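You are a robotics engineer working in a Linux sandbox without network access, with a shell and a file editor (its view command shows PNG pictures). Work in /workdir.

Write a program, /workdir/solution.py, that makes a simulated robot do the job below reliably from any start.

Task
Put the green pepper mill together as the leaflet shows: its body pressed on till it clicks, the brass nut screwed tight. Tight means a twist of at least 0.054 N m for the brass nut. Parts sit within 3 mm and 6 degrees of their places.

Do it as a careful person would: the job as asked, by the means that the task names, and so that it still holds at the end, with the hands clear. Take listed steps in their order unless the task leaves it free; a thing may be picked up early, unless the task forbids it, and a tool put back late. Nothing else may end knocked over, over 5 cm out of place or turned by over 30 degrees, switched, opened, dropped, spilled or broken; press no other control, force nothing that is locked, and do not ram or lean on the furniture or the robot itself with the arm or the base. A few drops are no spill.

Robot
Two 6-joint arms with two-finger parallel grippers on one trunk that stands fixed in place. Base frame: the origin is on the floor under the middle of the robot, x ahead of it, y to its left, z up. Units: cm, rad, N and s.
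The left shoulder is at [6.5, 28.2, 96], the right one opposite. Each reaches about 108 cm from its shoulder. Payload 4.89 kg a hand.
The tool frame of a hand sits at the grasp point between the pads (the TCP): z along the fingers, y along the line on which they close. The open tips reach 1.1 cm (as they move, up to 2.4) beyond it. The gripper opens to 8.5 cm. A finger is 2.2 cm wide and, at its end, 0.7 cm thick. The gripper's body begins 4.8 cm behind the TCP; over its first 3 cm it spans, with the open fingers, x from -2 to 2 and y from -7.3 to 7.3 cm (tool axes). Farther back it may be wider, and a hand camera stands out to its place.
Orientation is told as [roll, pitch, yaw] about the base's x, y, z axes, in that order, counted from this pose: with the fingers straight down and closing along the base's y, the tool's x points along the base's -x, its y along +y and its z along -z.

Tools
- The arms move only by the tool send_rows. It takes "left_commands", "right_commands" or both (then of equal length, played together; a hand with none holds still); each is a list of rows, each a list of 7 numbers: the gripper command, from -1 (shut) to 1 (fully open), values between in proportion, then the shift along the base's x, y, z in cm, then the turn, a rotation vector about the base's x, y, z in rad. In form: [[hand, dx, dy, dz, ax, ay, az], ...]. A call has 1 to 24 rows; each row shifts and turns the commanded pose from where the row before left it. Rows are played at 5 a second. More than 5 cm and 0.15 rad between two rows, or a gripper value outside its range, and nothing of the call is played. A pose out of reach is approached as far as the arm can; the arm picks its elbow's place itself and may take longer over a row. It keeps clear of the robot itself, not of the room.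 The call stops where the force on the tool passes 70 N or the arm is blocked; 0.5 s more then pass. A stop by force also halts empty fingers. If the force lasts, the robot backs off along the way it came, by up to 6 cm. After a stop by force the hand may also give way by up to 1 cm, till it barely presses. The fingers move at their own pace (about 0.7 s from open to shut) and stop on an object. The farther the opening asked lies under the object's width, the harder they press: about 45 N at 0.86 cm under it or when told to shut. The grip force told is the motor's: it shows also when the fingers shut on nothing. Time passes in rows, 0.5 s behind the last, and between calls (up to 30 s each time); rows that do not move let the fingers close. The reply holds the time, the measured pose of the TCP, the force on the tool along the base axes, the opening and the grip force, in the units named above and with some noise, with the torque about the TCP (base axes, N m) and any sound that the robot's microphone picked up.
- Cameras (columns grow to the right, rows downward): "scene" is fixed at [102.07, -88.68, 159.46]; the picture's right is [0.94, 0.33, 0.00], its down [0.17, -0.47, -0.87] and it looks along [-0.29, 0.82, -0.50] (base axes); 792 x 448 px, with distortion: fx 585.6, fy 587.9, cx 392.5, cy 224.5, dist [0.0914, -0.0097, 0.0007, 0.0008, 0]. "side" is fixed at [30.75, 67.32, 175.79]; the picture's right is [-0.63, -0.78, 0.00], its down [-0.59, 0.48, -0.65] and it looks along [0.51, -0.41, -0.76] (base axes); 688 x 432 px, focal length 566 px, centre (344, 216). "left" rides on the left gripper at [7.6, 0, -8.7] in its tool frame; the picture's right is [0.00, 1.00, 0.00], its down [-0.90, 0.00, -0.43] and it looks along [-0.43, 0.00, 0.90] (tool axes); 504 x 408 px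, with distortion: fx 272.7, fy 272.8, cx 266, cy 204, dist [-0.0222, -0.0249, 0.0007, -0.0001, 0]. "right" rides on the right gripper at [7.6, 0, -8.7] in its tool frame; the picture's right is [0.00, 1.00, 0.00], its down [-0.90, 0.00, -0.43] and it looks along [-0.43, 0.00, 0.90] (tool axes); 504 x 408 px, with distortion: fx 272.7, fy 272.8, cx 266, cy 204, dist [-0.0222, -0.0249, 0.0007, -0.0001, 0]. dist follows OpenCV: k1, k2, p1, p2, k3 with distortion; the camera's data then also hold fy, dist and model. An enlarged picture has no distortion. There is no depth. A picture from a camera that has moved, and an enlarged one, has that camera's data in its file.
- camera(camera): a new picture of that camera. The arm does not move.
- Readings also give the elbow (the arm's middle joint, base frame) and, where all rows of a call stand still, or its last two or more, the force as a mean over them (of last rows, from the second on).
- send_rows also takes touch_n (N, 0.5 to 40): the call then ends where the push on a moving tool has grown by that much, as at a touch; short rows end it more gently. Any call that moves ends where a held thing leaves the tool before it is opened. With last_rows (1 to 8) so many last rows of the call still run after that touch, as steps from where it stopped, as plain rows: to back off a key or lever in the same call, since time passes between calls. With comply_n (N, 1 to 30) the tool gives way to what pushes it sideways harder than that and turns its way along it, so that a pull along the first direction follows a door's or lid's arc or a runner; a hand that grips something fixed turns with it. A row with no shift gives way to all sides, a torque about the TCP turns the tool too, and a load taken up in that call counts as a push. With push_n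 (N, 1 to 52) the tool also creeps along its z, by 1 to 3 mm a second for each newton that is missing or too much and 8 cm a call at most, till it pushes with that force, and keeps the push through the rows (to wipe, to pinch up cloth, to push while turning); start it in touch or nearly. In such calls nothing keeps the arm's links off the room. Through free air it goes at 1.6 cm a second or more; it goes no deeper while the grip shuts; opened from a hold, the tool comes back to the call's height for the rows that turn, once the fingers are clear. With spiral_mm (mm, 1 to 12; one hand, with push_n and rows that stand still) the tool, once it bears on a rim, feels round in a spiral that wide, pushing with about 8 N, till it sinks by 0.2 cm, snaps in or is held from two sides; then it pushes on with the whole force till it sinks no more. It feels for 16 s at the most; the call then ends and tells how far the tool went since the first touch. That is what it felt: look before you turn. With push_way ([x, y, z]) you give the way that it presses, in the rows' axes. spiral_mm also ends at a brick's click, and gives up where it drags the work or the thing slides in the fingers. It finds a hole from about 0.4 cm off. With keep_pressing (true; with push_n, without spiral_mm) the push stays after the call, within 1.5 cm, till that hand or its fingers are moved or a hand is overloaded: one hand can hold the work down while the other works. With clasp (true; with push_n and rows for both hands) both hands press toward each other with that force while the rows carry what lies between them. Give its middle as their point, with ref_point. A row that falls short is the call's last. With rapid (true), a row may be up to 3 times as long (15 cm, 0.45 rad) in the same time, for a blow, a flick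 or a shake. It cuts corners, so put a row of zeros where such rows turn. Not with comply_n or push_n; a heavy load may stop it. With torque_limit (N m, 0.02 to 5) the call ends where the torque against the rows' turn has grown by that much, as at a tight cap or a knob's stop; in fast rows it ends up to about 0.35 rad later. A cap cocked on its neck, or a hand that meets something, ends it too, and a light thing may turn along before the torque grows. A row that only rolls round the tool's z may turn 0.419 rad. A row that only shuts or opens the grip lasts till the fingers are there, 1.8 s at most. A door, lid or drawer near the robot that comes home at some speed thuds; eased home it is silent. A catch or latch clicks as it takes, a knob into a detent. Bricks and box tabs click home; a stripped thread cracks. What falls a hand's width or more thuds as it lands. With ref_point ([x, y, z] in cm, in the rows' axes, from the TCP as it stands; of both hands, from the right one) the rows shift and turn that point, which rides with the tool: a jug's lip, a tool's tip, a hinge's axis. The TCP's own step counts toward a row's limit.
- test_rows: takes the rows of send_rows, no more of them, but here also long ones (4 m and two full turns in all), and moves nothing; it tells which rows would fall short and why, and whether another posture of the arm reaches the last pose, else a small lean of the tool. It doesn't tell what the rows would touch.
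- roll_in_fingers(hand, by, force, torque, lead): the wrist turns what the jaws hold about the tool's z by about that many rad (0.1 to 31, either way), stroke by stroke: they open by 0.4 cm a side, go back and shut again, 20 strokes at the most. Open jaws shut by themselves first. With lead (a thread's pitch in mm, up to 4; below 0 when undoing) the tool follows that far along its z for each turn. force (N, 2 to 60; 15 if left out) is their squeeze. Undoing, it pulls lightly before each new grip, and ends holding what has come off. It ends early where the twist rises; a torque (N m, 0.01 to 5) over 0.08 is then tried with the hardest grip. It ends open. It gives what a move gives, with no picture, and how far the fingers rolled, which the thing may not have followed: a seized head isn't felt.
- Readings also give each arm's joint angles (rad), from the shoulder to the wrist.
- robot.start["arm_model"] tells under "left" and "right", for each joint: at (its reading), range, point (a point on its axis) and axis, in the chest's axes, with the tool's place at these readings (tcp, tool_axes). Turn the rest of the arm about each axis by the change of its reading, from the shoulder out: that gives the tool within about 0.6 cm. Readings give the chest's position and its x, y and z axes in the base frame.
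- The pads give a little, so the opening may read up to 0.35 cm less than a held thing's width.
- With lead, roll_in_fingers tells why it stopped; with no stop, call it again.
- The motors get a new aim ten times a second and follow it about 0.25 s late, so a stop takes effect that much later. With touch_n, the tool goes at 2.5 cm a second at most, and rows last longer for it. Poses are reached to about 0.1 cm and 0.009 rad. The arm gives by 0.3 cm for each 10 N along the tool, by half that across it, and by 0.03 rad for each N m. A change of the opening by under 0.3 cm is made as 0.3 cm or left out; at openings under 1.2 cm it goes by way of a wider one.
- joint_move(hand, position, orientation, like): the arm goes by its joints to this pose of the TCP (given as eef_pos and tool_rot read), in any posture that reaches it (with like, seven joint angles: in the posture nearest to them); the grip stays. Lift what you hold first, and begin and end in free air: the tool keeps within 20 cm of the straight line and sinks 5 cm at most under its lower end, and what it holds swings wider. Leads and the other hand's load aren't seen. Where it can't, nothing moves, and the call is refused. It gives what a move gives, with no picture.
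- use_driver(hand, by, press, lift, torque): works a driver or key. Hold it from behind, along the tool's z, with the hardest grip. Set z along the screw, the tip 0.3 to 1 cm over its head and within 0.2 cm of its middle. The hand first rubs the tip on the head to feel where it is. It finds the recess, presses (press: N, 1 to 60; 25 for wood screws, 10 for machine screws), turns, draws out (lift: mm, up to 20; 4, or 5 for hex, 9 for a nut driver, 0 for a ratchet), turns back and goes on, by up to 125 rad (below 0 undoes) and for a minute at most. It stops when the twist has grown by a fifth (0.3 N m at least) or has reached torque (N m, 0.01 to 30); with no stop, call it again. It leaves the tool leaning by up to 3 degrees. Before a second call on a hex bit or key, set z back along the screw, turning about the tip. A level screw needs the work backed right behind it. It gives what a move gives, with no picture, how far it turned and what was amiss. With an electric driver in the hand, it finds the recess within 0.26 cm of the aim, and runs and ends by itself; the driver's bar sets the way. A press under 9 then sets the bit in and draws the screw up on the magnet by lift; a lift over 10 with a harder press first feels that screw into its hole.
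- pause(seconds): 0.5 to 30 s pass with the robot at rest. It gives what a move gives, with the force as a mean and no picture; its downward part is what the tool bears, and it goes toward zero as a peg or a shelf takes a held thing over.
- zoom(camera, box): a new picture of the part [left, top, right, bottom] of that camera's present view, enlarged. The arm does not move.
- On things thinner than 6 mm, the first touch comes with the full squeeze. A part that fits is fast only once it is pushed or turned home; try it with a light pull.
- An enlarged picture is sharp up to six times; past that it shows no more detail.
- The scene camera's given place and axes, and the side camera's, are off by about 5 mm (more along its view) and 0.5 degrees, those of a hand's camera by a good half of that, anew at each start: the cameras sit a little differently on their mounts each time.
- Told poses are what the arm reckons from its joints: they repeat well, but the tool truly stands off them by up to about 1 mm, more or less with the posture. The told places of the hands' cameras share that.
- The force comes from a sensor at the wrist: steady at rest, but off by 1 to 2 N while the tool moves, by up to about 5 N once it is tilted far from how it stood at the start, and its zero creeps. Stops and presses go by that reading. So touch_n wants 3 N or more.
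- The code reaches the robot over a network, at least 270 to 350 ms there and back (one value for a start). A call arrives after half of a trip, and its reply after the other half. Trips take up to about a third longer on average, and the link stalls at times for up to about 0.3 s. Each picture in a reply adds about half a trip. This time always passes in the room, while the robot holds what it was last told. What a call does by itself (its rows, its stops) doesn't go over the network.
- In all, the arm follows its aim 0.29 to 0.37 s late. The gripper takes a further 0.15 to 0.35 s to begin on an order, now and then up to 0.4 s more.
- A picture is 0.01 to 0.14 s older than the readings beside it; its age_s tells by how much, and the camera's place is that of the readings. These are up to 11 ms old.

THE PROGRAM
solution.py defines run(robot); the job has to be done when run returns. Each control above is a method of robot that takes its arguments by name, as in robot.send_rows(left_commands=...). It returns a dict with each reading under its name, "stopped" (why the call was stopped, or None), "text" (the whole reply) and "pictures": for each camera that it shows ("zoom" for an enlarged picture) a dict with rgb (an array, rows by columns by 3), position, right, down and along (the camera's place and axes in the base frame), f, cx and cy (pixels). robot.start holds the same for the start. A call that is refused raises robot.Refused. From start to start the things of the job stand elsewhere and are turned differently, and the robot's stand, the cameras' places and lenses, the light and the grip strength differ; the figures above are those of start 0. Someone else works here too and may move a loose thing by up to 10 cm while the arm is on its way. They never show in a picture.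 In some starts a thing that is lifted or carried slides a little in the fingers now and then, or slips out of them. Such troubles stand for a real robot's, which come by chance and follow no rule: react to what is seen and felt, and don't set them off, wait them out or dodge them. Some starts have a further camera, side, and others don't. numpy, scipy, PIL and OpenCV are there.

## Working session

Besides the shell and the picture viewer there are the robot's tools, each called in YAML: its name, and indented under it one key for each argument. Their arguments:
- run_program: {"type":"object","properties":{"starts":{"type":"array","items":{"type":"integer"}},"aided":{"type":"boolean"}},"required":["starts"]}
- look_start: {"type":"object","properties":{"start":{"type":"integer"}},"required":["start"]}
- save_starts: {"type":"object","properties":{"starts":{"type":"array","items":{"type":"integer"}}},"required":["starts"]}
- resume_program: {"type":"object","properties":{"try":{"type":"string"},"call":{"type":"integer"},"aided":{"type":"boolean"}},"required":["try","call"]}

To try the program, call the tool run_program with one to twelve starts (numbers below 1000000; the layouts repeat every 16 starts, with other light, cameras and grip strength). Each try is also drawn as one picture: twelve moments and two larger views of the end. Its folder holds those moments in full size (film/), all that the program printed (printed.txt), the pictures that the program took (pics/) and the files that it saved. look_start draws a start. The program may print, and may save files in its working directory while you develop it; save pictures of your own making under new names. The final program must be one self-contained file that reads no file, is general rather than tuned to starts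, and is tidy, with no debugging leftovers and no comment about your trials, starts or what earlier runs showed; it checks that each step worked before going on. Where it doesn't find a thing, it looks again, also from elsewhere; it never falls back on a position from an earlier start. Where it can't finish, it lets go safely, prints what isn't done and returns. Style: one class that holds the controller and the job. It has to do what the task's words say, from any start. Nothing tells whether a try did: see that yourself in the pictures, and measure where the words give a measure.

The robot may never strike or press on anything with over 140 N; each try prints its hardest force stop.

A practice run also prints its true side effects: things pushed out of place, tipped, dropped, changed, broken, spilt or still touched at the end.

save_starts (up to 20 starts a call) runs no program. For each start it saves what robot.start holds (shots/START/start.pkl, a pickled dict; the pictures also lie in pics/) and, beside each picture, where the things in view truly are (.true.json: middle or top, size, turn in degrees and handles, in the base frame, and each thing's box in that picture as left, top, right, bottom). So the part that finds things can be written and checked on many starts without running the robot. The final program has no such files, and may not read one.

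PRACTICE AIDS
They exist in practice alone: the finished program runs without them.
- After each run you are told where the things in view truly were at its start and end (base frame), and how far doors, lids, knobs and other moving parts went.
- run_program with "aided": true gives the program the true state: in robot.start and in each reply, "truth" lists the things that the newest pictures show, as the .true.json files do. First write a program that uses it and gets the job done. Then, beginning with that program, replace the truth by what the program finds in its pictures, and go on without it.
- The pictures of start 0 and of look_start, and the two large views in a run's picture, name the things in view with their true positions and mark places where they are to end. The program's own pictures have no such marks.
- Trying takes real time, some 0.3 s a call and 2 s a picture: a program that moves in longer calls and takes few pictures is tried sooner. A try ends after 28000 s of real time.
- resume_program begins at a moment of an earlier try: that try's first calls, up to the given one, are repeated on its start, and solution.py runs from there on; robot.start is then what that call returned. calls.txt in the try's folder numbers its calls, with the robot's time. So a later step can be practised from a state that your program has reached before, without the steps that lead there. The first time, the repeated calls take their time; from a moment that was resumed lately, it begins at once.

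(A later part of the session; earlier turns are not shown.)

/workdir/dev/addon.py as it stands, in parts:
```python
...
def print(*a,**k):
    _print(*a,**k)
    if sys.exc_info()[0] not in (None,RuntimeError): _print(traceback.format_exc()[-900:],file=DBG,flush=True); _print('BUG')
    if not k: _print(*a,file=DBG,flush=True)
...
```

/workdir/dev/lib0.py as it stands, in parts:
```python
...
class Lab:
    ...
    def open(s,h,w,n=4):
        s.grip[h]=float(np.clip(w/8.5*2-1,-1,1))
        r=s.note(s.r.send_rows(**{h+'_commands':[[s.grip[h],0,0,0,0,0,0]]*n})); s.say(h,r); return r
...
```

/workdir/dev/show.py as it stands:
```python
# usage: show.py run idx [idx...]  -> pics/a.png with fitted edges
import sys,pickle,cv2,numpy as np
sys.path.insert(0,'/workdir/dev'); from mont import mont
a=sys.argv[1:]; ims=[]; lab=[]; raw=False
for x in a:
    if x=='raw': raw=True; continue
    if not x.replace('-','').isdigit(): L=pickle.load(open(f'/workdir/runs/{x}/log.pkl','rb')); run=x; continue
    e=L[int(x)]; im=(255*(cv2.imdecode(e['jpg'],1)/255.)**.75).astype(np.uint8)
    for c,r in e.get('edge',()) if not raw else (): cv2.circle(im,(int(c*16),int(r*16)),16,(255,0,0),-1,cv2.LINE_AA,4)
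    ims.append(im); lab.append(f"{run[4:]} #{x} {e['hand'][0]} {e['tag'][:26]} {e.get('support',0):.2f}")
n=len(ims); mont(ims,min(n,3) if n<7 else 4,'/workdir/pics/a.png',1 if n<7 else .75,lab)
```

run_program:
  starts: [100,101,102,103,104,105,106,107,108,109,110,111]
  aided: true

```text
start 100: the program ran to its end; ended at 440 s after 211 calls; force stops 0; side effects: none; picture: runs/035_start100/film.png
truly, at the start (base frame, cm): mill foot middle [82.7, 0.9, 91.3], turned 141.0 degrees; mill shaft middle [82.0, -15.8, 99.7], turned -126.0 degrees; grinding ring middle [80.2, -7.2, 90.9], turned 165.0 degrees; mill spring middle [83.5, 8.2, 91.2], turned -85.0 degrees; shaft guide middle [70.9, 17.3, 91.3], turned 174.0 degrees; green mill top middle [72.0, -12.0, 92.2], turned -112.0 degrees; green mill body middle [84.6, 15.1, 92.7], turned -169.0 degrees; brass nut middle [73.1, 4.2, 90.8], turned -156.0 degrees; shaft rack middle [82.0, -15.8, 90.9], turned -126.0 degrees; dish cloth middle [81.7, -33.2, 90.1], its own corners [[69.6, -20.8, 90.3], [69.1, -44.4, 90.1], [93.0, -45.1, 90.1], [93.5, -21.4, 90.1]], 100% lying open; leaflet middle [83.0, 44.0, 103.3], turned -90.0 degrees
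truly, at the end (base frame, cm): mill foot middle [74.1, -3.0, 91.3], turned 19.0 degrees; mill shaft middle [74.1, -3.0, 99.6], turned -120.0 degrees; grinding ring middle [74.1, -3.0, 92.5], turned 91.0 degrees; mill spring middle [79.3, -0.7, 90.7], turned 107.0 degrees; shaft guide middle [70.9, 17.3, 91.3], turned 174.0 degrees; green mill top middle [72.0, -12.0, 92.2], turned -112.0 degrees; green mill body middle [84.6, 15.1, 92.7], turned -169.0 degrees; brass nut middle [73.1, 4.2, 90.8], turned -156.0 degrees
truly, parts that move: salt mill head turns from 0 (shut) to 360 (open) degrees: 0 at the start, 0 to 0 on the way, 0 at the end; salt mill nut turns from 0 (shut) to 180 (open) degrees: 0 at the start, 0 to 0 on the way, 0 at the end
Trouble: the spring slipped out of the fingers.
Trouble: no hand can get at the spring.
Trouble: no hand can get at the spring.
Trouble: no hand can get at the spring.
Trouble: no hand can get at the spring.
Not done: put on the spring, put on the body, press the body home, put on the guide, put on the top, put on the nut, tighten the nut.

start 101: the program ran to its end; ended at 910 s after 382 calls; force stops 0; side effects: none; picture: runs/035_start101/film.png
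truly, at the start (base frame, cm): mill foot middle [71.5, -4.8, 91.3], turned 35.0 degrees; mill shaft middle [72.2, -25.5, 99.7], turned -103.0 degrees; grinding ring middle [73.2, -16.4, 90.9], turned -54.0 degrees; mill spring middle [62.6, -2.3, 91.2], turned 59.0 degrees; shaft guide middle [62.4, -18.2, 91.3], turned 137.0 degrees; green mill top middle [57.0, -3.1, 92.2], turned -80.0 degrees; green mill body middle [71.9, 6.0, 95.6], turned -101.0 degrees; brass nut middle [61.8, -25.2, 90.8], turned 106.0 degrees; leaflet middle [66.2, 32.8, 103.3], turned -89.0 degrees; dish cloth middle [66.7, -43.2, 90.1], its own corners [[54.6, -30.8, 90.3], [54.1, -54.4, 90.1], [78.0, -55.1, 90.1], [78.5, -31.4, 90.1]], 100% lying open; shaft rack middle [72.2, -25.5, 90.9], turned -103.0 degrees; salt mill nut middle [93.0, 29.0, 108.4], turned to 0.0 degrees (shut 0.0, open 180.0); salt mill head middle [93.0, 29.0, 105.2], turned to 0.0 degrees (shut 0.0, open 360.0)
truly, at the end (base frame, cm): mill foot middle [71.5, -4.8, 91.3], turned 35.0 degrees; mill shaft middle [71.5, -4.8, 99.6], turned -61.0 degrees; grinding ring middle [71.5, -4.8, 92.5], turned -83.0 degrees; mill spring middle [71.6, -4.7, 94.4], turned 34.0 degrees; shaft guide middle [71.5, -4.8, 102.9], turned 171.0 degrees; green mill top middle [71.5, -4.8, 105.3], turned 120.0 degrees; green mill body middle [71.5, -4.8, 97.2], turned -99.0 degrees; brass nut middle [71.5, -4.8, 108.3], turned -132.0 degrees; leaflet middle [66.2, 32.8, 103.3], turned -89.0 degrees
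truly, parts that move: salt mill nut turns from 0 (shut) to 180 (open) degrees: 0 at the start, 0 to 0 on the way, 0 at the end; salt mill head turns from 0 (shut) to 360 (open) degrees: 0 at the start, 0 to 0 on the way, 0 at the end; kitchen scale tare button slides from 0 (shut) to 2 (open) mm: -0 at the start, -0 to -0 on the way, -0 at the end; kettle switch turns from 0 (shut) to 14 (open) degrees: 0 at the start, 0 to 0 on the way, 0 at the end
Trouble: the fingers didn't get the body.
Trouble: the fingers didn't get the body.

start 102: the program ran to its end; ended at 792 s after 342 calls; force stops 0; side effects: none; picture: runs/035_start102/film.png
truly, at the start (base frame, cm): mill foot middle [72.0, 0.1, 91.3], turned 135.0 degrees; mill shaft middle [80.1, -12.1, 99.7], turned -83.0 degrees; grinding ring middle [68.9, -13.5, 90.9], turned -106.0 degrees; mill spring middle [65.0, 3.1, 91.2], turned -152.0 degrees; shaft guide middle [63.2, -7.1, 91.3], turned 58.0 degrees; green mill top middle [69.9, 9.9, 92.2], turned -93.0 degrees; green mill body middle [77.8, 14.2, 92.7], turned 89.0 degrees; brass nut middle [63.1, 16.4, 90.8], turned -13.0 degrees; dish cloth middle [71.7, -33.2, 90.1], its own corners [[59.6, -20.8, 90.3], [59.1, -44.5, 90.1], [83.0, -45.1, 90.1], [83.5, -21.4, 90.1]], 100% lying open; shaft rack middle [80.1, -12.1, 90.9], turned -83.0 degrees; leaflet middle [73.0, 44.0, 103.3], turned -90.0 degrees
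truly, at the end (base frame, cm): mill foot middle [72.0, 0.1, 91.3], turned 135.0 degrees; mill shaft middle [72.0, 0.0, 99.6], turned -81.0 degrees; grinding ring middle [72.0, 0.1, 92.5], turned -121.0 degrees; mill spring middle [72.1, 0.0, 94.4], turned -171.0 degrees; shaft guide middle [72.1, 0.0, 102.9], turned 30.0 degrees; green mill top middle [72.1, 0.0, 105.3], turned -79.0 degrees; green mill body middle [72.0, 0.1, 97.2], turned -177.0 degrees; brass nut middle [72.0, 0.0, 108.3], turned -49.0 degrees
truly, parts that move: salt mill nut turns from 0 (shut) to 180 (open) degrees: 0 at the start, 0 to 0 on the way, 0 at the end; salt mill head turns from 0 (shut) to 360 (open) degrees: 0 at the start, 0 to 0 on the way, 0 at the end; kettle switch turns from 0 (shut) to 14 (open) degrees: 0 at the start, 0 to 0 on the way, 0 at the end; kitchen scale tare button slides from 0 (shut) to 2 (open) mm: -0 at the start, -0 to -0 on the way, -0 at the end
Trouble: the body didn't stay where it was put.

start 103: the program ran to its end; ended at 848 s after 357 calls; force stops 0; side effects: none; picture: runs/035_start103/film.png
truly, at the start (base frame, cm): mill foot middle [76.4, 5.6, 91.3], turned -88.0 degrees; mill shaft middle [78.7, -4.7, 99.7], turned -103.0 degrees; grinding ring middle [70.1, -6.2, 90.9], turned -165.0 degrees; mill spring middle [71.2, -1.1, 91.2], turned -157.0 degrees; shaft guide middle [63.6, 0.4, 91.3], turned 133.0 degrees; green mill top middle [70.6, 16.2, 92.2], turned 166.0 degrees; green mill body middle [80.0, 14.0, 95.6], turned -90.0 degrees; brass nut middle [65.2, -18.6, 90.8], turned 117.0 degrees; leaflet middle [71.0, 44.6, 103.3], turned -86.0 degrees
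truly, at the end (base frame, cm): mill foot middle [77.0, -15.5, 91.3], turned -50.0 degrees; mill shaft middle [77.0, -15.6, 99.6], turned -109.0 degrees; grinding ring middle [77.0, -15.5, 92.5], turned -150.0 degrees; mill spring middle [77.0, -15.6, 94.4], turned -138.0 degrees; shaft guide middle [77.0, -15.5, 102.9], turned 111.0 degrees; green mill top middle [77.1, -15.6, 105.3], turned 162.0 degrees; green mill body middle [77.0, -15.5, 97.2], turned -106.0 degrees; brass nut middle [77.0, -15.6, 108.3], turned 123.0 degrees; leaflet middle [71.0, 44.6, 103.3], turned -86.0 degrees
truly, parts that move: salt mill nut turns from 0 (shut) to 180 (open) degrees: 0 at the start, 0 to 0 on the way, 0 at the end; salt mill head turns from 0 (shut) to 360 (open) degrees: 0 at the start, 0 to 0 on the way, 0 at the end; kitchen scale tare button slides from 0 (shut) to 2 (open) mm: -0 at the start, -0 to -0 on the way, -0 at the end; kettle switch turns from 0 (shut) to 14 (open) degrees: 0 at the start, 0 to 0 on the way, 0 at the end
Trouble: the foot slipped out of the fingers.
Trouble: the top isn't where it was.

start 104: the program ran to its end; ended at 727 s after 304 calls; force stops 0; side effects: none; picture: runs/035_start104/film.png
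truly, at the start (base frame, cm): mill foot middle [71.6, -1.1, 91.3], turned -163.0 degrees; mill shaft middle [73.1, -16.7, 99.7], turned -56.0 degrees; grinding ring middle [60.9, -20.8, 90.9], turned 143.0 degrees; mill spring middle [64.0, 3.8, 91.2], turned -34.0 degrees; shaft guide middle [57.7, 12.9, 91.3], turned -180.0 degrees; green mill top middle [65.8, 11.7, 92.2], turned 38.0 degrees; green mill body middle [74.4, 10.5, 95.6], turned -88.0 degrees; brass nut middle [64.1, -9.6, 90.8], turned -144.0 degrees; leaflet middle [66.6, 38.8, 103.3], turned -87.0 degrees; shaft rack middle [73.1, -16.7, 90.9], turned -56.0 degrees; dish cloth middle [66.7, -38.2, 90.1], its own corners [[54.6, -25.8, 90.3], [54.1, -49.4, 90.1], [78.0, -50.1, 90.1], [78.5, -26.4, 90.1]], 100% lying open
truly, at the end (base frame, cm): mill foot middle [71.5, -1.1, 91.3], turned -163.0 degrees; mill shaft middle [71.5, -1.1, 99.6], turned -53.0 degrees; grinding ring middle [71.5, -1.1, 92.5], turned 156.0 degrees; mill spring middle [71.5, -1.1, 94.4], turned -34.0 degrees; shaft guide middle [71.4, -1.1, 102.9], turned 120.0 degrees; green mill top middle [71.4, -1.0, 105.3], turned 38.0 degrees; green mill body middle [71.5, -1.1, 97.2], turned -100.0 degrees; brass nut middle [71.4, -1.0, 108.3], turned -150.0 degrees; leaflet middle [66.6, 38.8, 103.3], turned -87.0 degrees
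truly, parts that move: salt mill nut turns from 0 (shut) to 180 (open) degrees: 0 at the start, 0 to 0 on the way, 0 at the end; salt mill head turns from 0 (shut) to 360 (open) degrees: 0 at the start, 0 to 0 on the way, 0 at the end; kitchen scale tare button slides from 0 (shut) to 2 (open) mm: -0 at the start, -0 to -0 on the way, -0 at the end

start 105: the program ran to its end; ended at 836 s after 328 calls; force stops 0; side effects: none; picture: runs/035_start105/film.png
truly, at the start (base frame, cm): mill foot middle [65.4, 13.0, 91.3], turned 62.0 degrees; mill shaft middle [73.6, -5.1, 99.7], turned -122.0 degrees; grinding ring middle [57.2, 14.9, 90.9], turned 162.0 degrees; mill spring middle [72.6, 2.8, 91.2], turned 71.0 degrees; shaft guide middle [64.1, 0.4, 91.3], turned 71.0 degrees; green mill top middle [65.7, 22.3, 92.2], turned 9.0 degrees; green mill body middle [74.7, 21.1, 95.6], turned -87.0 degrees; brass nut middle [57.5, 4.0, 90.8], turned -60.0 degrees; leaflet middle [68.0, 49.0, 103.3], turned -90.0 degrees; salt mill nut middle [93.0, 44.0, 108.4], turned to 0.0 degrees (shut 0.0, open 180.0); salt mill head middle [93.0, 44.0, 105.2], turned to 0.0 degrees (shut 0.0, open 360.0); salt mill middle [93.0, 44.0, 96.3], turned -90.0 degrees; dish cloth middle [66.7, -28.2, 90.1], its own corners [[54.6, -15.8, 90.3], [54.1, -39.5, 90.1], [78.0, -40.1, 90.1], [78.5, -16.4, 90.1]], 100% lying open; shaft rack middle [73.6, -5.1, 90.9], turned -122.0 degrees
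truly, at the end (base frame, cm): mill foot middle [60.8, -7.8, 91.3], turned 47.0 degrees; mill shaft middle [60.8, -7.8, 99.6], turned -110.0 degrees; grinding ring middle [60.8, -7.8, 92.5], turned 163.0 degrees; mill spring middle [60.8, -7.8, 94.4], turned 169.0 degrees; shaft guide middle [60.8, -7.8, 102.9], turned -155.0 degrees; green mill top middle [60.8, -7.8, 105.3], turned -111.0 degrees; green mill body middle [60.8, -7.8, 97.2], turned -148.0 degrees; brass nut middle [60.8, -7.8, 108.3], turned 8.0 degrees; leaflet middle [68.0, 49.0, 103.3], turned -90.0 degrees; dish cloth middle [66.7, -28.2, 90.1], its own corners [[54.6, -15.8, 90.3], [54.1, -39.5, 90.1], [78.0, -40.1, 90.1], [78.5, -16.4, 90.1]], 100% lying open
truly, parts that move: salt mill nut turns from 0 (shut) to 180 (open) degrees: 0 at the start, 0 to 0 on the way, 0 at the end; salt mill head turns from 0 (shut) to 360 (open) degrees: 0 at the start, 0 to 0 on the way, 0 at the end; kitchen scale tare button slides from 0 (shut) to 2 (open) mm: -0 at the start, -0 to -0 on the way, -0 at the end

start 106: the program ran to its end; ended at 440 s after 236 calls; force stops 0; side effects: gm spring on the floor; picture: runs/035_start106/film.png
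truly, at the start (base frame, cm): mill foot middle [63.8, -3.9, 91.3], turned 6.0 degrees; mill shaft middle [79.4, -3.7, 99.7], turned -109.0 degrees; grinding ring middle [62.1, 15.1, 90.9], turned 112.0 degrees; mill spring middle [66.5, -18.5, 91.2], turned 66.0 degrees; shaft guide middle [64.1, 3.9, 91.3], turned 87.0 degrees; green mill top middle [71.9, 13.9, 92.2], turned 121.0 degrees; green mill body middle [80.0, 14.0, 95.6], turned -90.0 degrees; brass nut middle [74.1, 5.2, 90.8], turned -17.0 degrees; leaflet middle [71.4, 42.8, 103.3], turned -88.0 degrees; salt mill nut middle [98.0, 39.0, 108.4], turned to 0.0 degrees (shut 0.0, open 180.0); shaft rack middle [79.4, -3.7, 90.9], turned -109.0 degrees; dish cloth middle [71.7, -33.2, 90.1], its own corners [[59.6, -20.8, 90.3], [59.1, -44.4, 90.1], [83.0, -45.1, 90.1], [83.5, -21.4, 90.1]], 100% lying open; salt mill head middle [98.0, 39.0, 105.2], turned to 0.0 degrees (shut 0.0, open 360.0)
truly, at the end (base frame, cm): mill foot middle [63.8, -3.9, 91.3], turned 6.0 degrees; mill shaft middle [63.8, -3.9, 99.6], turned -120.0 degrees; grinding ring middle [63.8, -3.9, 92.5], turned 109.0 degrees; mill spring middle [-15.7, 54.5, 0.7], turned -128.0 degrees; shaft guide middle [64.1, 3.9, 91.3], turned 87.0 degrees; green mill top middle [71.9, 13.9, 92.2], turned 121.0 degrees; green mill body middle [80.0, 14.0, 95.6], turned -90.0 degrees; brass nut middle [74.1, 5.2, 90.8], turned -17.0 degrees; leaflet middle [71.4, 42.8, 103.3], turned -88.0 degrees
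truly, parts that move: salt mill nut turns from 0 (shut) to 180 (open) degrees: 0 at the start, 0 to 0 on the way, 0 at the end; salt mill head turns from 0 (shut) to 360 (open) degrees: 0 at the start, 0 to 0 on the way, 0 at the end
Trouble: the spring slipped out of the fingers.
Trouble: the spring can't be seen.
Trouble: the spring can't be seen.
Trouble: the spring can't be seen.
Trouble: the spring can't be seen.
Not done: put on the spring, put on the body, press the body home, put on the guide, put on the top, put on the nut, tighten the nut.

start 107: the program ran to its end; ended at 765 s after 314 calls; force stops 0; side effects: none; picture: runs/035_start107/film.png
truly, at the start (base frame, cm): mill foot middle [81.4, -1.0, 91.3], turned 13.0 degrees; mill shaft middle [87.2, -10.2, 99.7], turned -80.0 degrees; grinding ring middle [73.1, -7.8, 90.9], turned -120.0 degrees; mill spring middle [77.9, -15.4, 91.2], turned -49.0 degrees; shaft guide middle [74.7, 15.4, 91.3], turned -6.0 degrees; green mill top middle [72.1, 6.4, 92.2], turned 54.0 degrees; green mill body middle [84.7, 14.0, 92.7], turned -120.0 degrees; brass nut middle [87.1, -17.9, 90.8], turned 90.0 degrees; dish cloth middle [81.7, -33.2, 90.1], its own corners [[69.6, -20.8, 90.3], [69.1, -44.4, 90.1], [93.0, -45.1, 90.1], [93.5, -21.4, 90.1]], 100% lying open; shaft rack middle [87.2, -10.2, 90.9], turned -80.0 degrees; leaflet middle [81.4, 43.7, 103.3], turned -89.0 degrees
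truly, at the end (base frame, cm): mill foot middle [72.6, -1.3, 91.3], turned 133.0 degrees; mill shaft middle [72.6, -1.3, 99.6], turned -71.0 degrees; grinding ring middle [72.6, -1.3, 92.5], turned -136.0 degrees; mill spring middle [72.6, -1.2, 94.4], turned -60.0 degrees; shaft guide middle [72.6, -1.3, 102.9], turned -84.0 degrees; green mill top middle [72.6, -1.3, 105.3], turned 110.0 degrees; green mill body middle [72.6, -1.3, 97.2], turned 154.0 degrees; brass nut middle [72.6, -1.3, 108.3], turned 13.0 degrees
truly, parts that move: kitchen scale tare button slides from 0 (shut) to 2 (open) mm: -0 at the start, -0 to -0 on the way, -0 at the end; salt mill head turns from 0 (shut) to 360 (open) degrees: 0 at the start, 0 to 0 on the way, 0 at the end; salt mill nut turns from 0 (shut) to 180 (open) degrees: 0 at the start, 0 to 0 on the way, 0 at the end; kettle switch turns from 0 (shut) to 14 (open) degrees: 0 at the start, 0 to 0 on the way, 0 at the end

start 108: the program ran to its end; ended at 1019 s after 450 calls; force stops 0; side effects: none; picture: runs/035_start108/film.png
truly, at the start (base frame, cm): mill foot middle [81.8, 9.9, 91.3], turned -166.0 degrees; mill shaft middle [89.0, 0.4, 99.7], turned -81.0 degrees; grinding ring middle [77.9, -1.7, 90.9], turned 16.0 degrees; mill spring middle [76.8, -6.9, 91.2], turned 176.0 degrees; shaft guide middle [72.2, 12.0, 91.3], turned 12.0 degrees; green mill top middle [76.9, 24.4, 92.2], turned 68.0 degrees; green mill body middle [89.7, 22.4, 95.6], turned -94.0 degrees; brass nut middle [86.5, -8.3, 90.8], turned -61.0 degrees; dish cloth middle [81.7, -23.2, 90.1], its own corners [[69.6, -10.8, 90.3], [69.1, -34.5, 90.1], [93.0, -35.1, 90.1], [93.5, -11.4, 90.1]], 100%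 lying open
truly, at the end (base frame, cm): mill foot middle [73.6, 4.6, 91.3], turned -1.0 degrees; mill shaft middle [73.6, 4.6, 99.6], turned -63.0 degrees; grinding ring middle [73.5, 4.6, 92.5], turned -31.0 degrees; mill spring middle [73.6, 4.6, 94.4], turned 175.0 degrees; shaft guide middle [73.6, 4.6, 102.9], turned 57.0 degrees; green mill top middle [73.6, 4.6, 105.3], turned 27.0 degrees; green mill body middle [73.6, 4.6, 97.2], turned -153.0 degrees; brass nut middle [73.6, 4.6, 108.3], turned -33.0 degrees
truly, parts that move: kitchen scale tare button slides from 0 (shut) to 2 (open) mm: -0 at the start, -0 to -0 on the way, -0 at the end; salt mill head turns from 0 (shut) to 360 (open) degrees: 0 at the start, 0 to 0 on the way, 0 at the end; salt mill nut turns from 0 (shut) to 180 (open) degrees: 0 at the start, 0 to 0 on the way, 0 at the end
Trouble: the nut slipped out of the fingers.
Trouble: the nut slipped out of the fingers.
Trouble: the mill isn't where it was.
Trouble: the mill isn't where it was.

start 109: the program ran to its end; ended at 858 s after 344 calls; force stops 0; side effects: none; picture: runs/035_start109/film.png
truly, at the start (base frame, cm): mill foot middle [81.6, 1.8, 91.3], turned 61.0 degrees; mill shaft middle [85.2, -11.8, 99.7], turned -90.0 degrees; grinding ring middle [75.4, -14.4, 90.9], turned 110.0 degrees; mill spring middle [67.5, 7.6, 91.2], turned 136.0 degrees; shaft guide middle [68.8, 13.7, 91.3], turned 69.0 degrees; green mill top middle [71.7, -5.2, 92.2], turned 33.0 degrees; green mill body middle [79.4, 14.1, 92.7], turned -53.0 degrees; brass nut middle [68.3, 3.0, 90.8], turned -119.0 degrees; leaflet middle [76.9, 44.3, 103.3], turned -90.0 degrees; dish cloth middle [76.7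, -33.2, 90.1], its own corners [[64.6, -20.8, 90.3], [64.1, -44.5, 90.1], [88.0, -45.1, 90.1], [88.5, -21.4, 90.1]], 100% lying open; shaft rack middle [85.2, -11.8, 90.9], turned -90.0 degrees
truly, at the end (base frame, cm): mill foot middle [68.6, -12.9, 91.3], turned 61.0 degrees; mill shaft middle [68.6, -12.9, 99.6], turned -82.0 degrees; grinding ring middle [68.6, -13.0, 92.5], turned 20.0 degrees; mill spring middle [68.5, -12.9, 94.4], turned 166.0 degrees; shaft guide middle [68.6, -12.9, 102.9], turned 59.0 degrees; green mill top middle [68.6, -12.9, 105.3], turned -172.0 degrees; green mill body middle [68.6, -12.9, 97.2], turned 149.0 degrees; brass nut middle [68.6, -12.9, 108.3], turned 52.0 degrees
truly, parts that move: salt mill head turns from 0 (shut) to 360 (open) degrees: 0 at the start, 0 to 0 on the way, 0 at the end; salt mill nut turns from 0 (shut) to 180 (open) degrees: 0 at the start, 0 to 0 on the way, 0 at the end; kettle switch turns from 0 (shut) to 14 (open) degrees: 0 at the start, 0 to 0 on the way, 0 at the end; kitchen scale tare button slides from 0 (shut) to 2 (open) mm: -0 at the start, -0 to -0 on the way, -0 at the end
Trouble: the guide isn't where it was.

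start 110: the program ran to its end; ended at 925 s after 404 calls; force stops 0; side effects: none; picture: runs/035_start110/film.png
truly, at the start (base frame, cm): mill foot middle [85.7, 5.9, 91.3], turned -87.0 degrees; mill shaft middle [86.0, -5.0, 99.7], turned -64.0 degrees; grinding ring middle [73.5, -10.5, 90.9], turned 54.0 degrees; mill spring middle [79.5, -14.3, 91.2], turned 60.0 degrees; shaft guide middle [74.6, 2.0, 91.3], turned -92.0 degrees; green mill top middle [76.1, 16.8, 92.2], turned -19.0 degrees; green mill body middle [85.1, 16.5, 92.7], turned 83.0 degrees; brass nut middle [78.8, 10.5, 90.8], turned 86.0 degrees; leaflet middle [81.0, 44.6, 103.3], turned -94.0 degrees
truly, at the end (base frame, cm): mill foot middle [72.4, -4.1, 91.3], turned 138.0 degrees; mill shaft middle [72.4, -4.1, 99.6], turned -67.0 degrees; grinding ring middle [72.4, -4.1, 92.5], turned 40.0 degrees; mill spring middle [72.6, -4.1, 94.4], turned 30.0 degrees; shaft guide middle [72.4, -4.1, 102.9], turned -17.0 degrees; green mill top middle [72.5, -4.1, 105.3], turned -157.0 degrees; green mill body middle [72.4, -4.1, 97.2], turned -149.0 degrees; brass nut middle [72.4, -4.1, 108.3], turned 73.0 degrees
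truly, parts that move: salt mill head turns from 0 (shut) to 360 (open) degrees: 0 at the start, 0 to 0 on the way, 0 at the end; salt mill nut turns from 0 (shut) to 180 (open) degrees: 0 at the start, 0 to 0 on the way, 0 at the end; kitchen scale tare button slides from 0 (shut) to 2 (open) mm: -0 at the start, -0 to -0 on the way, -0 at the end
Trouble: the ring isn't where it was.
Trouble: no hand can get at the body.
Trouble: no hand can get at the body.

start 111: the program ran to its end; ended at 802 s after 330 calls; force stops 0; side effects: none; picture: runs/035_start111/film.png
truly, at the start (base frame, cm): mill foot middle [77.7, -9.0, 91.3], turned -4.0 degrees; mill shaft middle [79.8, -17.5, 99.7], turned -90.0 degrees; grinding ring middle [68.9, -26.8, 90.9], turned 148.0 degrees; mill spring middle [69.3, -2.4, 91.2], turned -173.0 degrees; shaft guide middle [62.4, -14.7, 91.3], turned -97.0 degrees; green mill top middle [68.7, 7.4, 92.2], turned 8.0 degrees; green mill body middle [78.1, 6.9, 92.7], turned -175.0 degrees; brass nut middle [71.1, -18.0, 90.8], turned 110.0 degrees; leaflet middle [71.1, 33.1, 103.3], turned -90.0 degrees; dish cloth middle [71.7, -43.2, 90.1], its own corners [[59.6, -30.8, 90.3], [59.1, -54.4, 90.1], [83.0, -55.1, 90.1], [83.5, -31.4, 90.1]], 100% lying open
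truly, at the end (base frame, cm): mill foot middle [77.7, -9.1, 91.3], turned -4.0 degrees; mill shaft middle [77.7, -9.1, 99.6], turned -90.0 degrees; grinding ring middle [77.7, -9.2, 92.5], turned -122.0 degrees; mill spring middle [77.6, -9.1, 94.4], turned 173.0 degrees; shaft guide middle [77.7, -9.2, 102.9], turned -23.0 degrees; green mill top middle [77.7, -9.2, 105.3], turned 3.0 degrees; green mill body middle [77.7, -9.1, 97.2], turned 147.0 degrees; brass nut middle [77.7, -9.1, 108.3], turned 107.0 degrees; leaflet middle [71.1, 33.1, 103.3], turned -90.0 degrees
truly, parts that move: salt mill nut turns from 0 (shut) to 180 (open) degrees: 0 at the start, 0 to 0 on the way, 0 at the end; salt mill head turns from 0 (shut) to 360 (open) degrees: 0 at the start, 0 to 0 on the way, 0 at the end; kitchen scale tare button slides from 0 (shut) to 2 (open) mm: -0 at the start, -0 to -0 on the way, -0 at the end; kettle switch turns from 0 (shut) to 14 (open) degrees: 0 at the start, 0 to 0 on the way, 0 at the end; kettle lid turns from 0 (shut) to 82 (open) degrees: -0 at the start, -0 to -0 on the way, -0 at the end
```

```bash
cd /workdir; f(){ grep -v "identify .* True" runs/035_start$1/dbg.txt | grep -m$5 -B$3 -A$4 "$2" | sed 's/  */ /g; s/\[ /[/g; s/ \]/]/g' | cut -c1-130; echo; }; f 100 slipped 9 0 1; f 106 slipped 9 0 1; f 101 "didn't get" 4 0 2; f 102 "didn't stay" 7 1 1
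```

```text
[120|246] == add spring
[120|246] pick spring right tilt 42 world 42 [83.81 7.37 93.38]
 track spring #48 [0.91 0.91] err[0.02 0.15 0.11] lean 0/0
 track spring #49 [0.89 0.89] err[0.02 0.17 0.11] lean 0/0
 track spring #50 [0.85 0.8] err[-0. 0.15 0.11] lean 0/0
 opening 1.47 41.1
 hold #50 [] [0. 0. 0.] 0.0 err[-0.07 0.16 0.07] lean 0/0
 heard : thud
 stopped send_rows stopped in row 14 (right hand): the held thing left the tool; the commanded pose is now the measured one
Trouble: the spring slipped out of the fingers.

 track spring #41 [0.96 0.96] err[-0.22 -0.24 0.1] lean 0/0
 track spring #42 [0.84 0.74] err[-0.22 -0.22 0.1] lean 0/0
 track spring #43 [0.78 0.66] err[-0.22 -0.22 0.1] lean 0/0
 opening 1.48 33.2
 hold #43 [] [0. 0. 0.] 0.0 err[-0.19 -0.15 0.11] lean 0/0
 heard : thud
 track foot #44 [0.41 0.41] err[-0.21 -0.24 0.15] lean 0/0
 heard : thud, thud, thud, thud
 stopped send_rows stopped in row 1 (right hand): the held thing left the tool; the commanded pose is now the measured one
Trouble: the spring slipped out of the fingers.

[142|280] pick body right tilt 42 world 42 [71.22 5.63 98.28]
 track body #52 [0.83 0.83] err[-0.3 -0.01 0.01] lean 0/0
 track body #53 [0.78 0.79] err[-0.25 0.02 -0.07] lean 0/0
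 track body #54 [0.78 0.82] err[-0.25 0.03 -0.07] lean 0/0
Trouble: the fingers didn't get the body.
[173|334] pick body left tilt 42 world 42 [71.11 5.71 98.24]
 track body #65 [0.75 0.75] err[-0.09 -0.09 0.01] lean 0/0
 track body #66 [0.72 0.73] err[-0.02 -0.05 -0.08] lean 0/0
 track body #67 [0.71 0.77] err[-0.02 -0.06 -0.08] lean 0/0
Trouble: the fingers didn't get the body.

 track body #48 [0.68 0.69] err[-0. -0.05 0.07] lean 91/91
 opening 4.29 28.5
 hold #50 [0.96 0.96 0.96] [0. 0. 0.] 0.0 err[-0.03 -0.01 0.05] lean 91/91
 hold #51 [0.83 0.85 0.86] [-0.01 -0.01 0.] 0.2 err[-0.04 -0.03 -0.01] lean 0/0
 hold #52 [0.75 0.79 0.79] [-0.01 0.01 -0.] 0.2 err[-0.08 -0.02 0.04] lean 0/0
 [143|273] lowered, short -0.02 [7.7, 2.3, -0.1] [63.75 5. 90.05]
 track body #53 [0.31 0.32] err[-0.05 0. 0.05] lean 0/0
Trouble: the body didn't stay where it was put.
[168|316] pick body right tilt 50 world 50 [63.45 4.7 96.71]
```

```bash
cd /workdir && f(){ grep -v "identify .* True" runs/035_start$1/dbg.txt | grep -m$5 -B$3 -A$4 "$2" | sed 's/  */ /g; s/\[ /[/g; s/ \]/]/g' | cut -c1-130; echo; }; f 108 "Trouble" 5 0 4; f 110 "no hand" 2 4 2; grep "identify body" runs/035_start110/dbg.txt;  f 103 slipped 4 0 1
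```

```text
[264|509] pick nut right tilt 20 world 20 [86.43 -8.43 92.85]
 track nut #91 [0.75 0.75] err[-0.04 -0.12 -0.12] lean 0/0
 track nut #92 [0.72 0.69] err[-0.09 -0.14 -0.05] lean 0/0
 track nut #93 [0.72 0.78] err[-0.11 -0.15 -0.02] lean 0/0
 stopped send_rows stopped in row 3 (right hand): the held thing left the tool; the commanded pose is now the measured one
Trouble: the nut slipped out of the fingers.
--
 track nut #104 [0.74 0.79] err[-0.09 -0.1 -0.] lean 0/0
 opening 2.17 40.0
 hold #106 [0.9 0.9 0.9] [-0. -0. -0.] 0.0 err[-0.07 -0.16 -0.] lean 0/0
 heard : thud
 stopped send_rows stopped in row 7 (right hand): the held thing left the tool; the commanded pose is now the measured one
Trouble: the nut slipped out of the fingers.
--
[351|664] == tighten
 track foot #124 [0.47 0.47] err[-0.09 -0.11 -0.05] lean 0/0
 track foot #125 [0.36 0.26] err[-0.09 -0.11 -0.05] lean 0/0
 track foot #130 [0.49 0.48] err[-0.09 -0.09 -0.05] lean 0/0
 track foot #131 [0.36 0.24] err[-0.09 -0.09 -0.05] lean 0/0
Trouble: the mill isn't where it was.
 track foot #138 [0.48 0.48] err[-0.09 -0.09 -0.04] lean 0/0
 track foot #139 [0.35 0.25] err[-0.09 -0.09 -0.04] lean 0/0
 track foot #144 [0.49 0.48] err[-0.08 -0.08 -0.02] lean 0/0
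 track foot #145 [0.36 0.25] err[-0.08 -0.08 -0.02] lean 0/0
Trouble: the mill isn't where it was.

 [170|315] seated spring True #68 [0.8] err[0.07 0.08 0.] lean 0/0
[170|315] == add body
Trouble: no hand can get at the body.
Trouble: no hand can get at the body.
[204|381] pick body left tilt 120 world 29 [84.96 15.58 93.6]
 track body #89 [0.68 0.68] err[-0.01 -0.05 -0.07] lean 91/91
 track body #90 [0.63 0.62] err[-0.03 -0.06 -0.04] lean 91/91
 track body #91 [0.6 0.6] err[-0.03 -0.06 -0.06] lean 91/91

[27|50] identify body True #13+1 [0.72 0.71 0.37] err[-0.07 -0.05 -0.03] lean 91/91
[107|202] identify body True #45+1 [0.66 0.66] err[0.12 0.02 0.  ] lean 91/91
[184|348] identify body True #74+1 [0.66 0.66] err[ 0.09  0.02 -0.01] lean 91/91
[200|381] identify body True #84+1 [0.68 0.68] err[-0.03 -0.03 -0.03] lean 91/91
 track foot #23 [0.73 0.82] err[0.22 -0.09 -0.07] lean 0/0
 opening 4.46 32.0
 hold #25 [0.89 0.89 0.89] [-0. 0. -0.] 0.0 err[0.22 -0.06 -0.07] lean 0/0
 stopped send_rows stopped in row 9 (right hand): the held thing left the tool; the commanded pose is now the measured one
Trouble: the foot slipped out of the fingers.
```

```bash
cd /workdir && python dev/show.py 035_start102 53 035_start108 124 125; grep -h -A5 "pick body .* tilt \(42\|60\|80\)" runs/0[23]*/dbg.txt | grep -E "pick|opening" | sed 's/  */ /g' | awk '/pick/{p=$5" "$6" "$8} /opening/{print p,$2}' | sort | uniq -c | tr '\n' ';'; echo; python - <<'E'
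import glob,re,numpy as np,collections
good=collections.defaultdict(list); bad=[]
for f in glob.glob('/workdir/runs/03*/dbg.txt'):
    for l in open(f):
        m=re.match(r'\s+track (\w+) #(\d+) \[(.*?)\] err\[(.*?)\]',l)
        if m and '(old)' not in l:
            s=float(m[3].split()[-1]); e=np.array(m[4].split(),float)
            (good[m[1]] if np.hypot(*e[:2])<.7 else bad).append((s,f.split('/')[3][4:],m[2],m[1]))
for k,v in good.items(): print(k,len(v),[(s,r,i) for s,r,i,_ in sorted(v)[:4]])
print('moved',[(s,n) for s,_,_,n in sorted(bad,reverse=True)])
E
```

```text
      1 tilt 42 42 4.23;      1 tilt 42 42 4.45;      3 tilt 60 31 4.08;      2 tilt 60 31 4.09;      1 tilt 60 35 4.08;      1 tilt 80 19 4.47;
shaft 148 [(0.36, 'start104', '22'), (0.4, 'start111', '22'), (0.4, 'start43', '30'), (0.41, 'start36', '29')]
foot 874 [(0.24, 'start108', '131'), (0.25, 'start108', '139'), (0.25, 'start108', '145'), (0.26, 'start108', '125')]
ring 182 [(0.43, 'start48', '56'), (0.44, 'start56', '56'), (0.45, 'start48', '63'), (0.45, 'start58', '51')]
spring 148 [(0.22, 'start13', '78'), (0.28, 'start10', '43'), (0.3, 'start50', '68'), (0.37, 'start51', '50')]
body 184 [(0.32, 'start102', '53'), (0.44, 'start38', '67'), (0.52, 'start14', '56'), (0.52, 'start14', '67')]
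guide 123 [(0.69, 'start39', '80'), (0.69, 'start42', '62'), (0.7, 'start42', '61'), (0.72, 'start41', '69')]
top 128 [(0.52, 'start50', '165'), (0.58, 'start50', '153'), (0.6, 'start50', '166'), (0.62, 'start105', '79')]
nut 117 [(0.5, 'start50', '184'), (0.66, 'start63', '82'), (0.67, 'start15', '89'), (0.68, 'start10', '105')]
moved [(0.77, 'spring'), (0.75, 'spring'), (0.73, 'spring'), (0.71, 'spring'), (0.68, 'spring'), (0.62, 'spring'), (0.5, 'spring'), (0.25, 'ring'), (0.24, 'spring'), (0.22, 'spring'), (0.17, 'guide'), (0.14, 'top'), (0.12, 'top'), (0.12, 'ring'), (0.11, 'guide'), (0.11, 'top'), (0.08, 'guide'), (0.07, 'guide'), (0.07, 'foot'), (0.07, 'body'), (0.06, 'guide'), (0.06, 'foot'), (0.06, 'top'), (0.04, 'body'), (0.0, 'spring')]
```

View /workdir/pics/a.png

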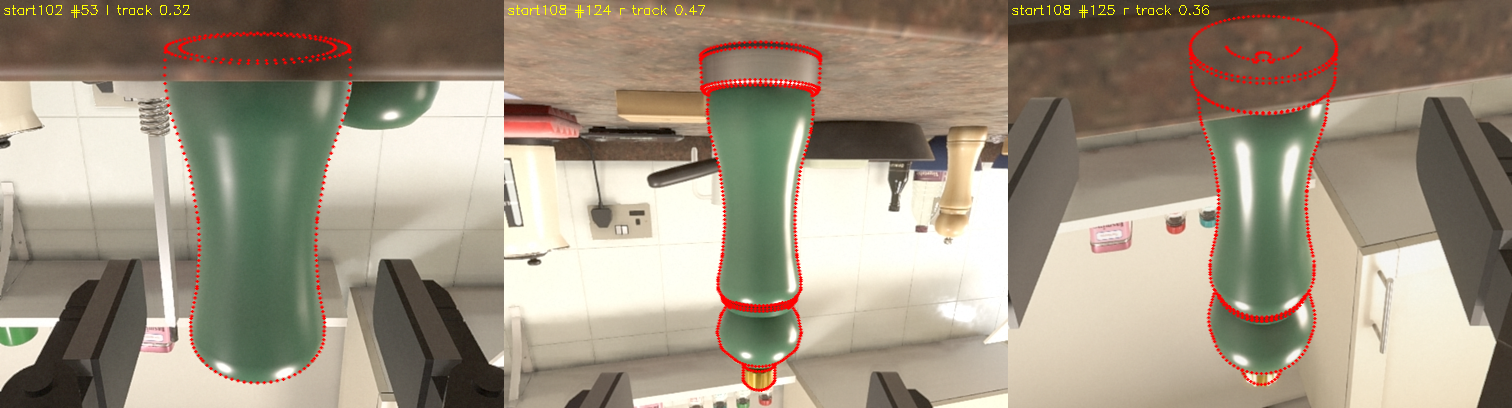

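```bash
cd /workdir && python - <<'E'
import glob,re,numpy as np,collections
rows=[]
for f in sorted(glob.glob('/workdir/runs/03[1-9]*/dbg.txt')):
    for l in open(f):
        m=re.match(r'\s+track spring #(\d+) \[(.*?)\] err\[(.*?)\]',l)
        if m and '(old)' not in l:
            s=float(m[2].split()[-1]); e=np.array(m[3].split(),float)
            if np.hypot(*e[:2])>.45 or s<.6: print(f.split('/')[3],l.strip()[:90])
E
python dev/show.py 034_start51 raw 48 49 50
```

```text
031_start42 track spring #42 [0.9  0.94] err[-0.19 -0.47 -0.01] lean 0/0
032_start38 track spring #41 [0.45 0.  ] err[ 2.78 -6.9   0.06] lean 0/0
033_start50 track spring #68 [0.3 0.3] err[-0.53  0.    0.55] lean 0/90
033_start50 track spring #81 [0.49 0.5 ] err[-0.09  0.39  0.04] lean 90/90
033_start50 track spring #82 [0.5  0.54] err[-0.06  0.27  0.04] lean 90/90
033_start50 track spring #83 [0.5  0.54] err[-0.05  0.3   0.04] lean 90/90
034_start51 track spring #50 [0.74 0.37] err[-0.15 -0.24  0.1 ] lean 0/0
035_start107 track spring #48 [0.91 0.91] err[ 0.23  0.49 -0.08] lean 0/0
```

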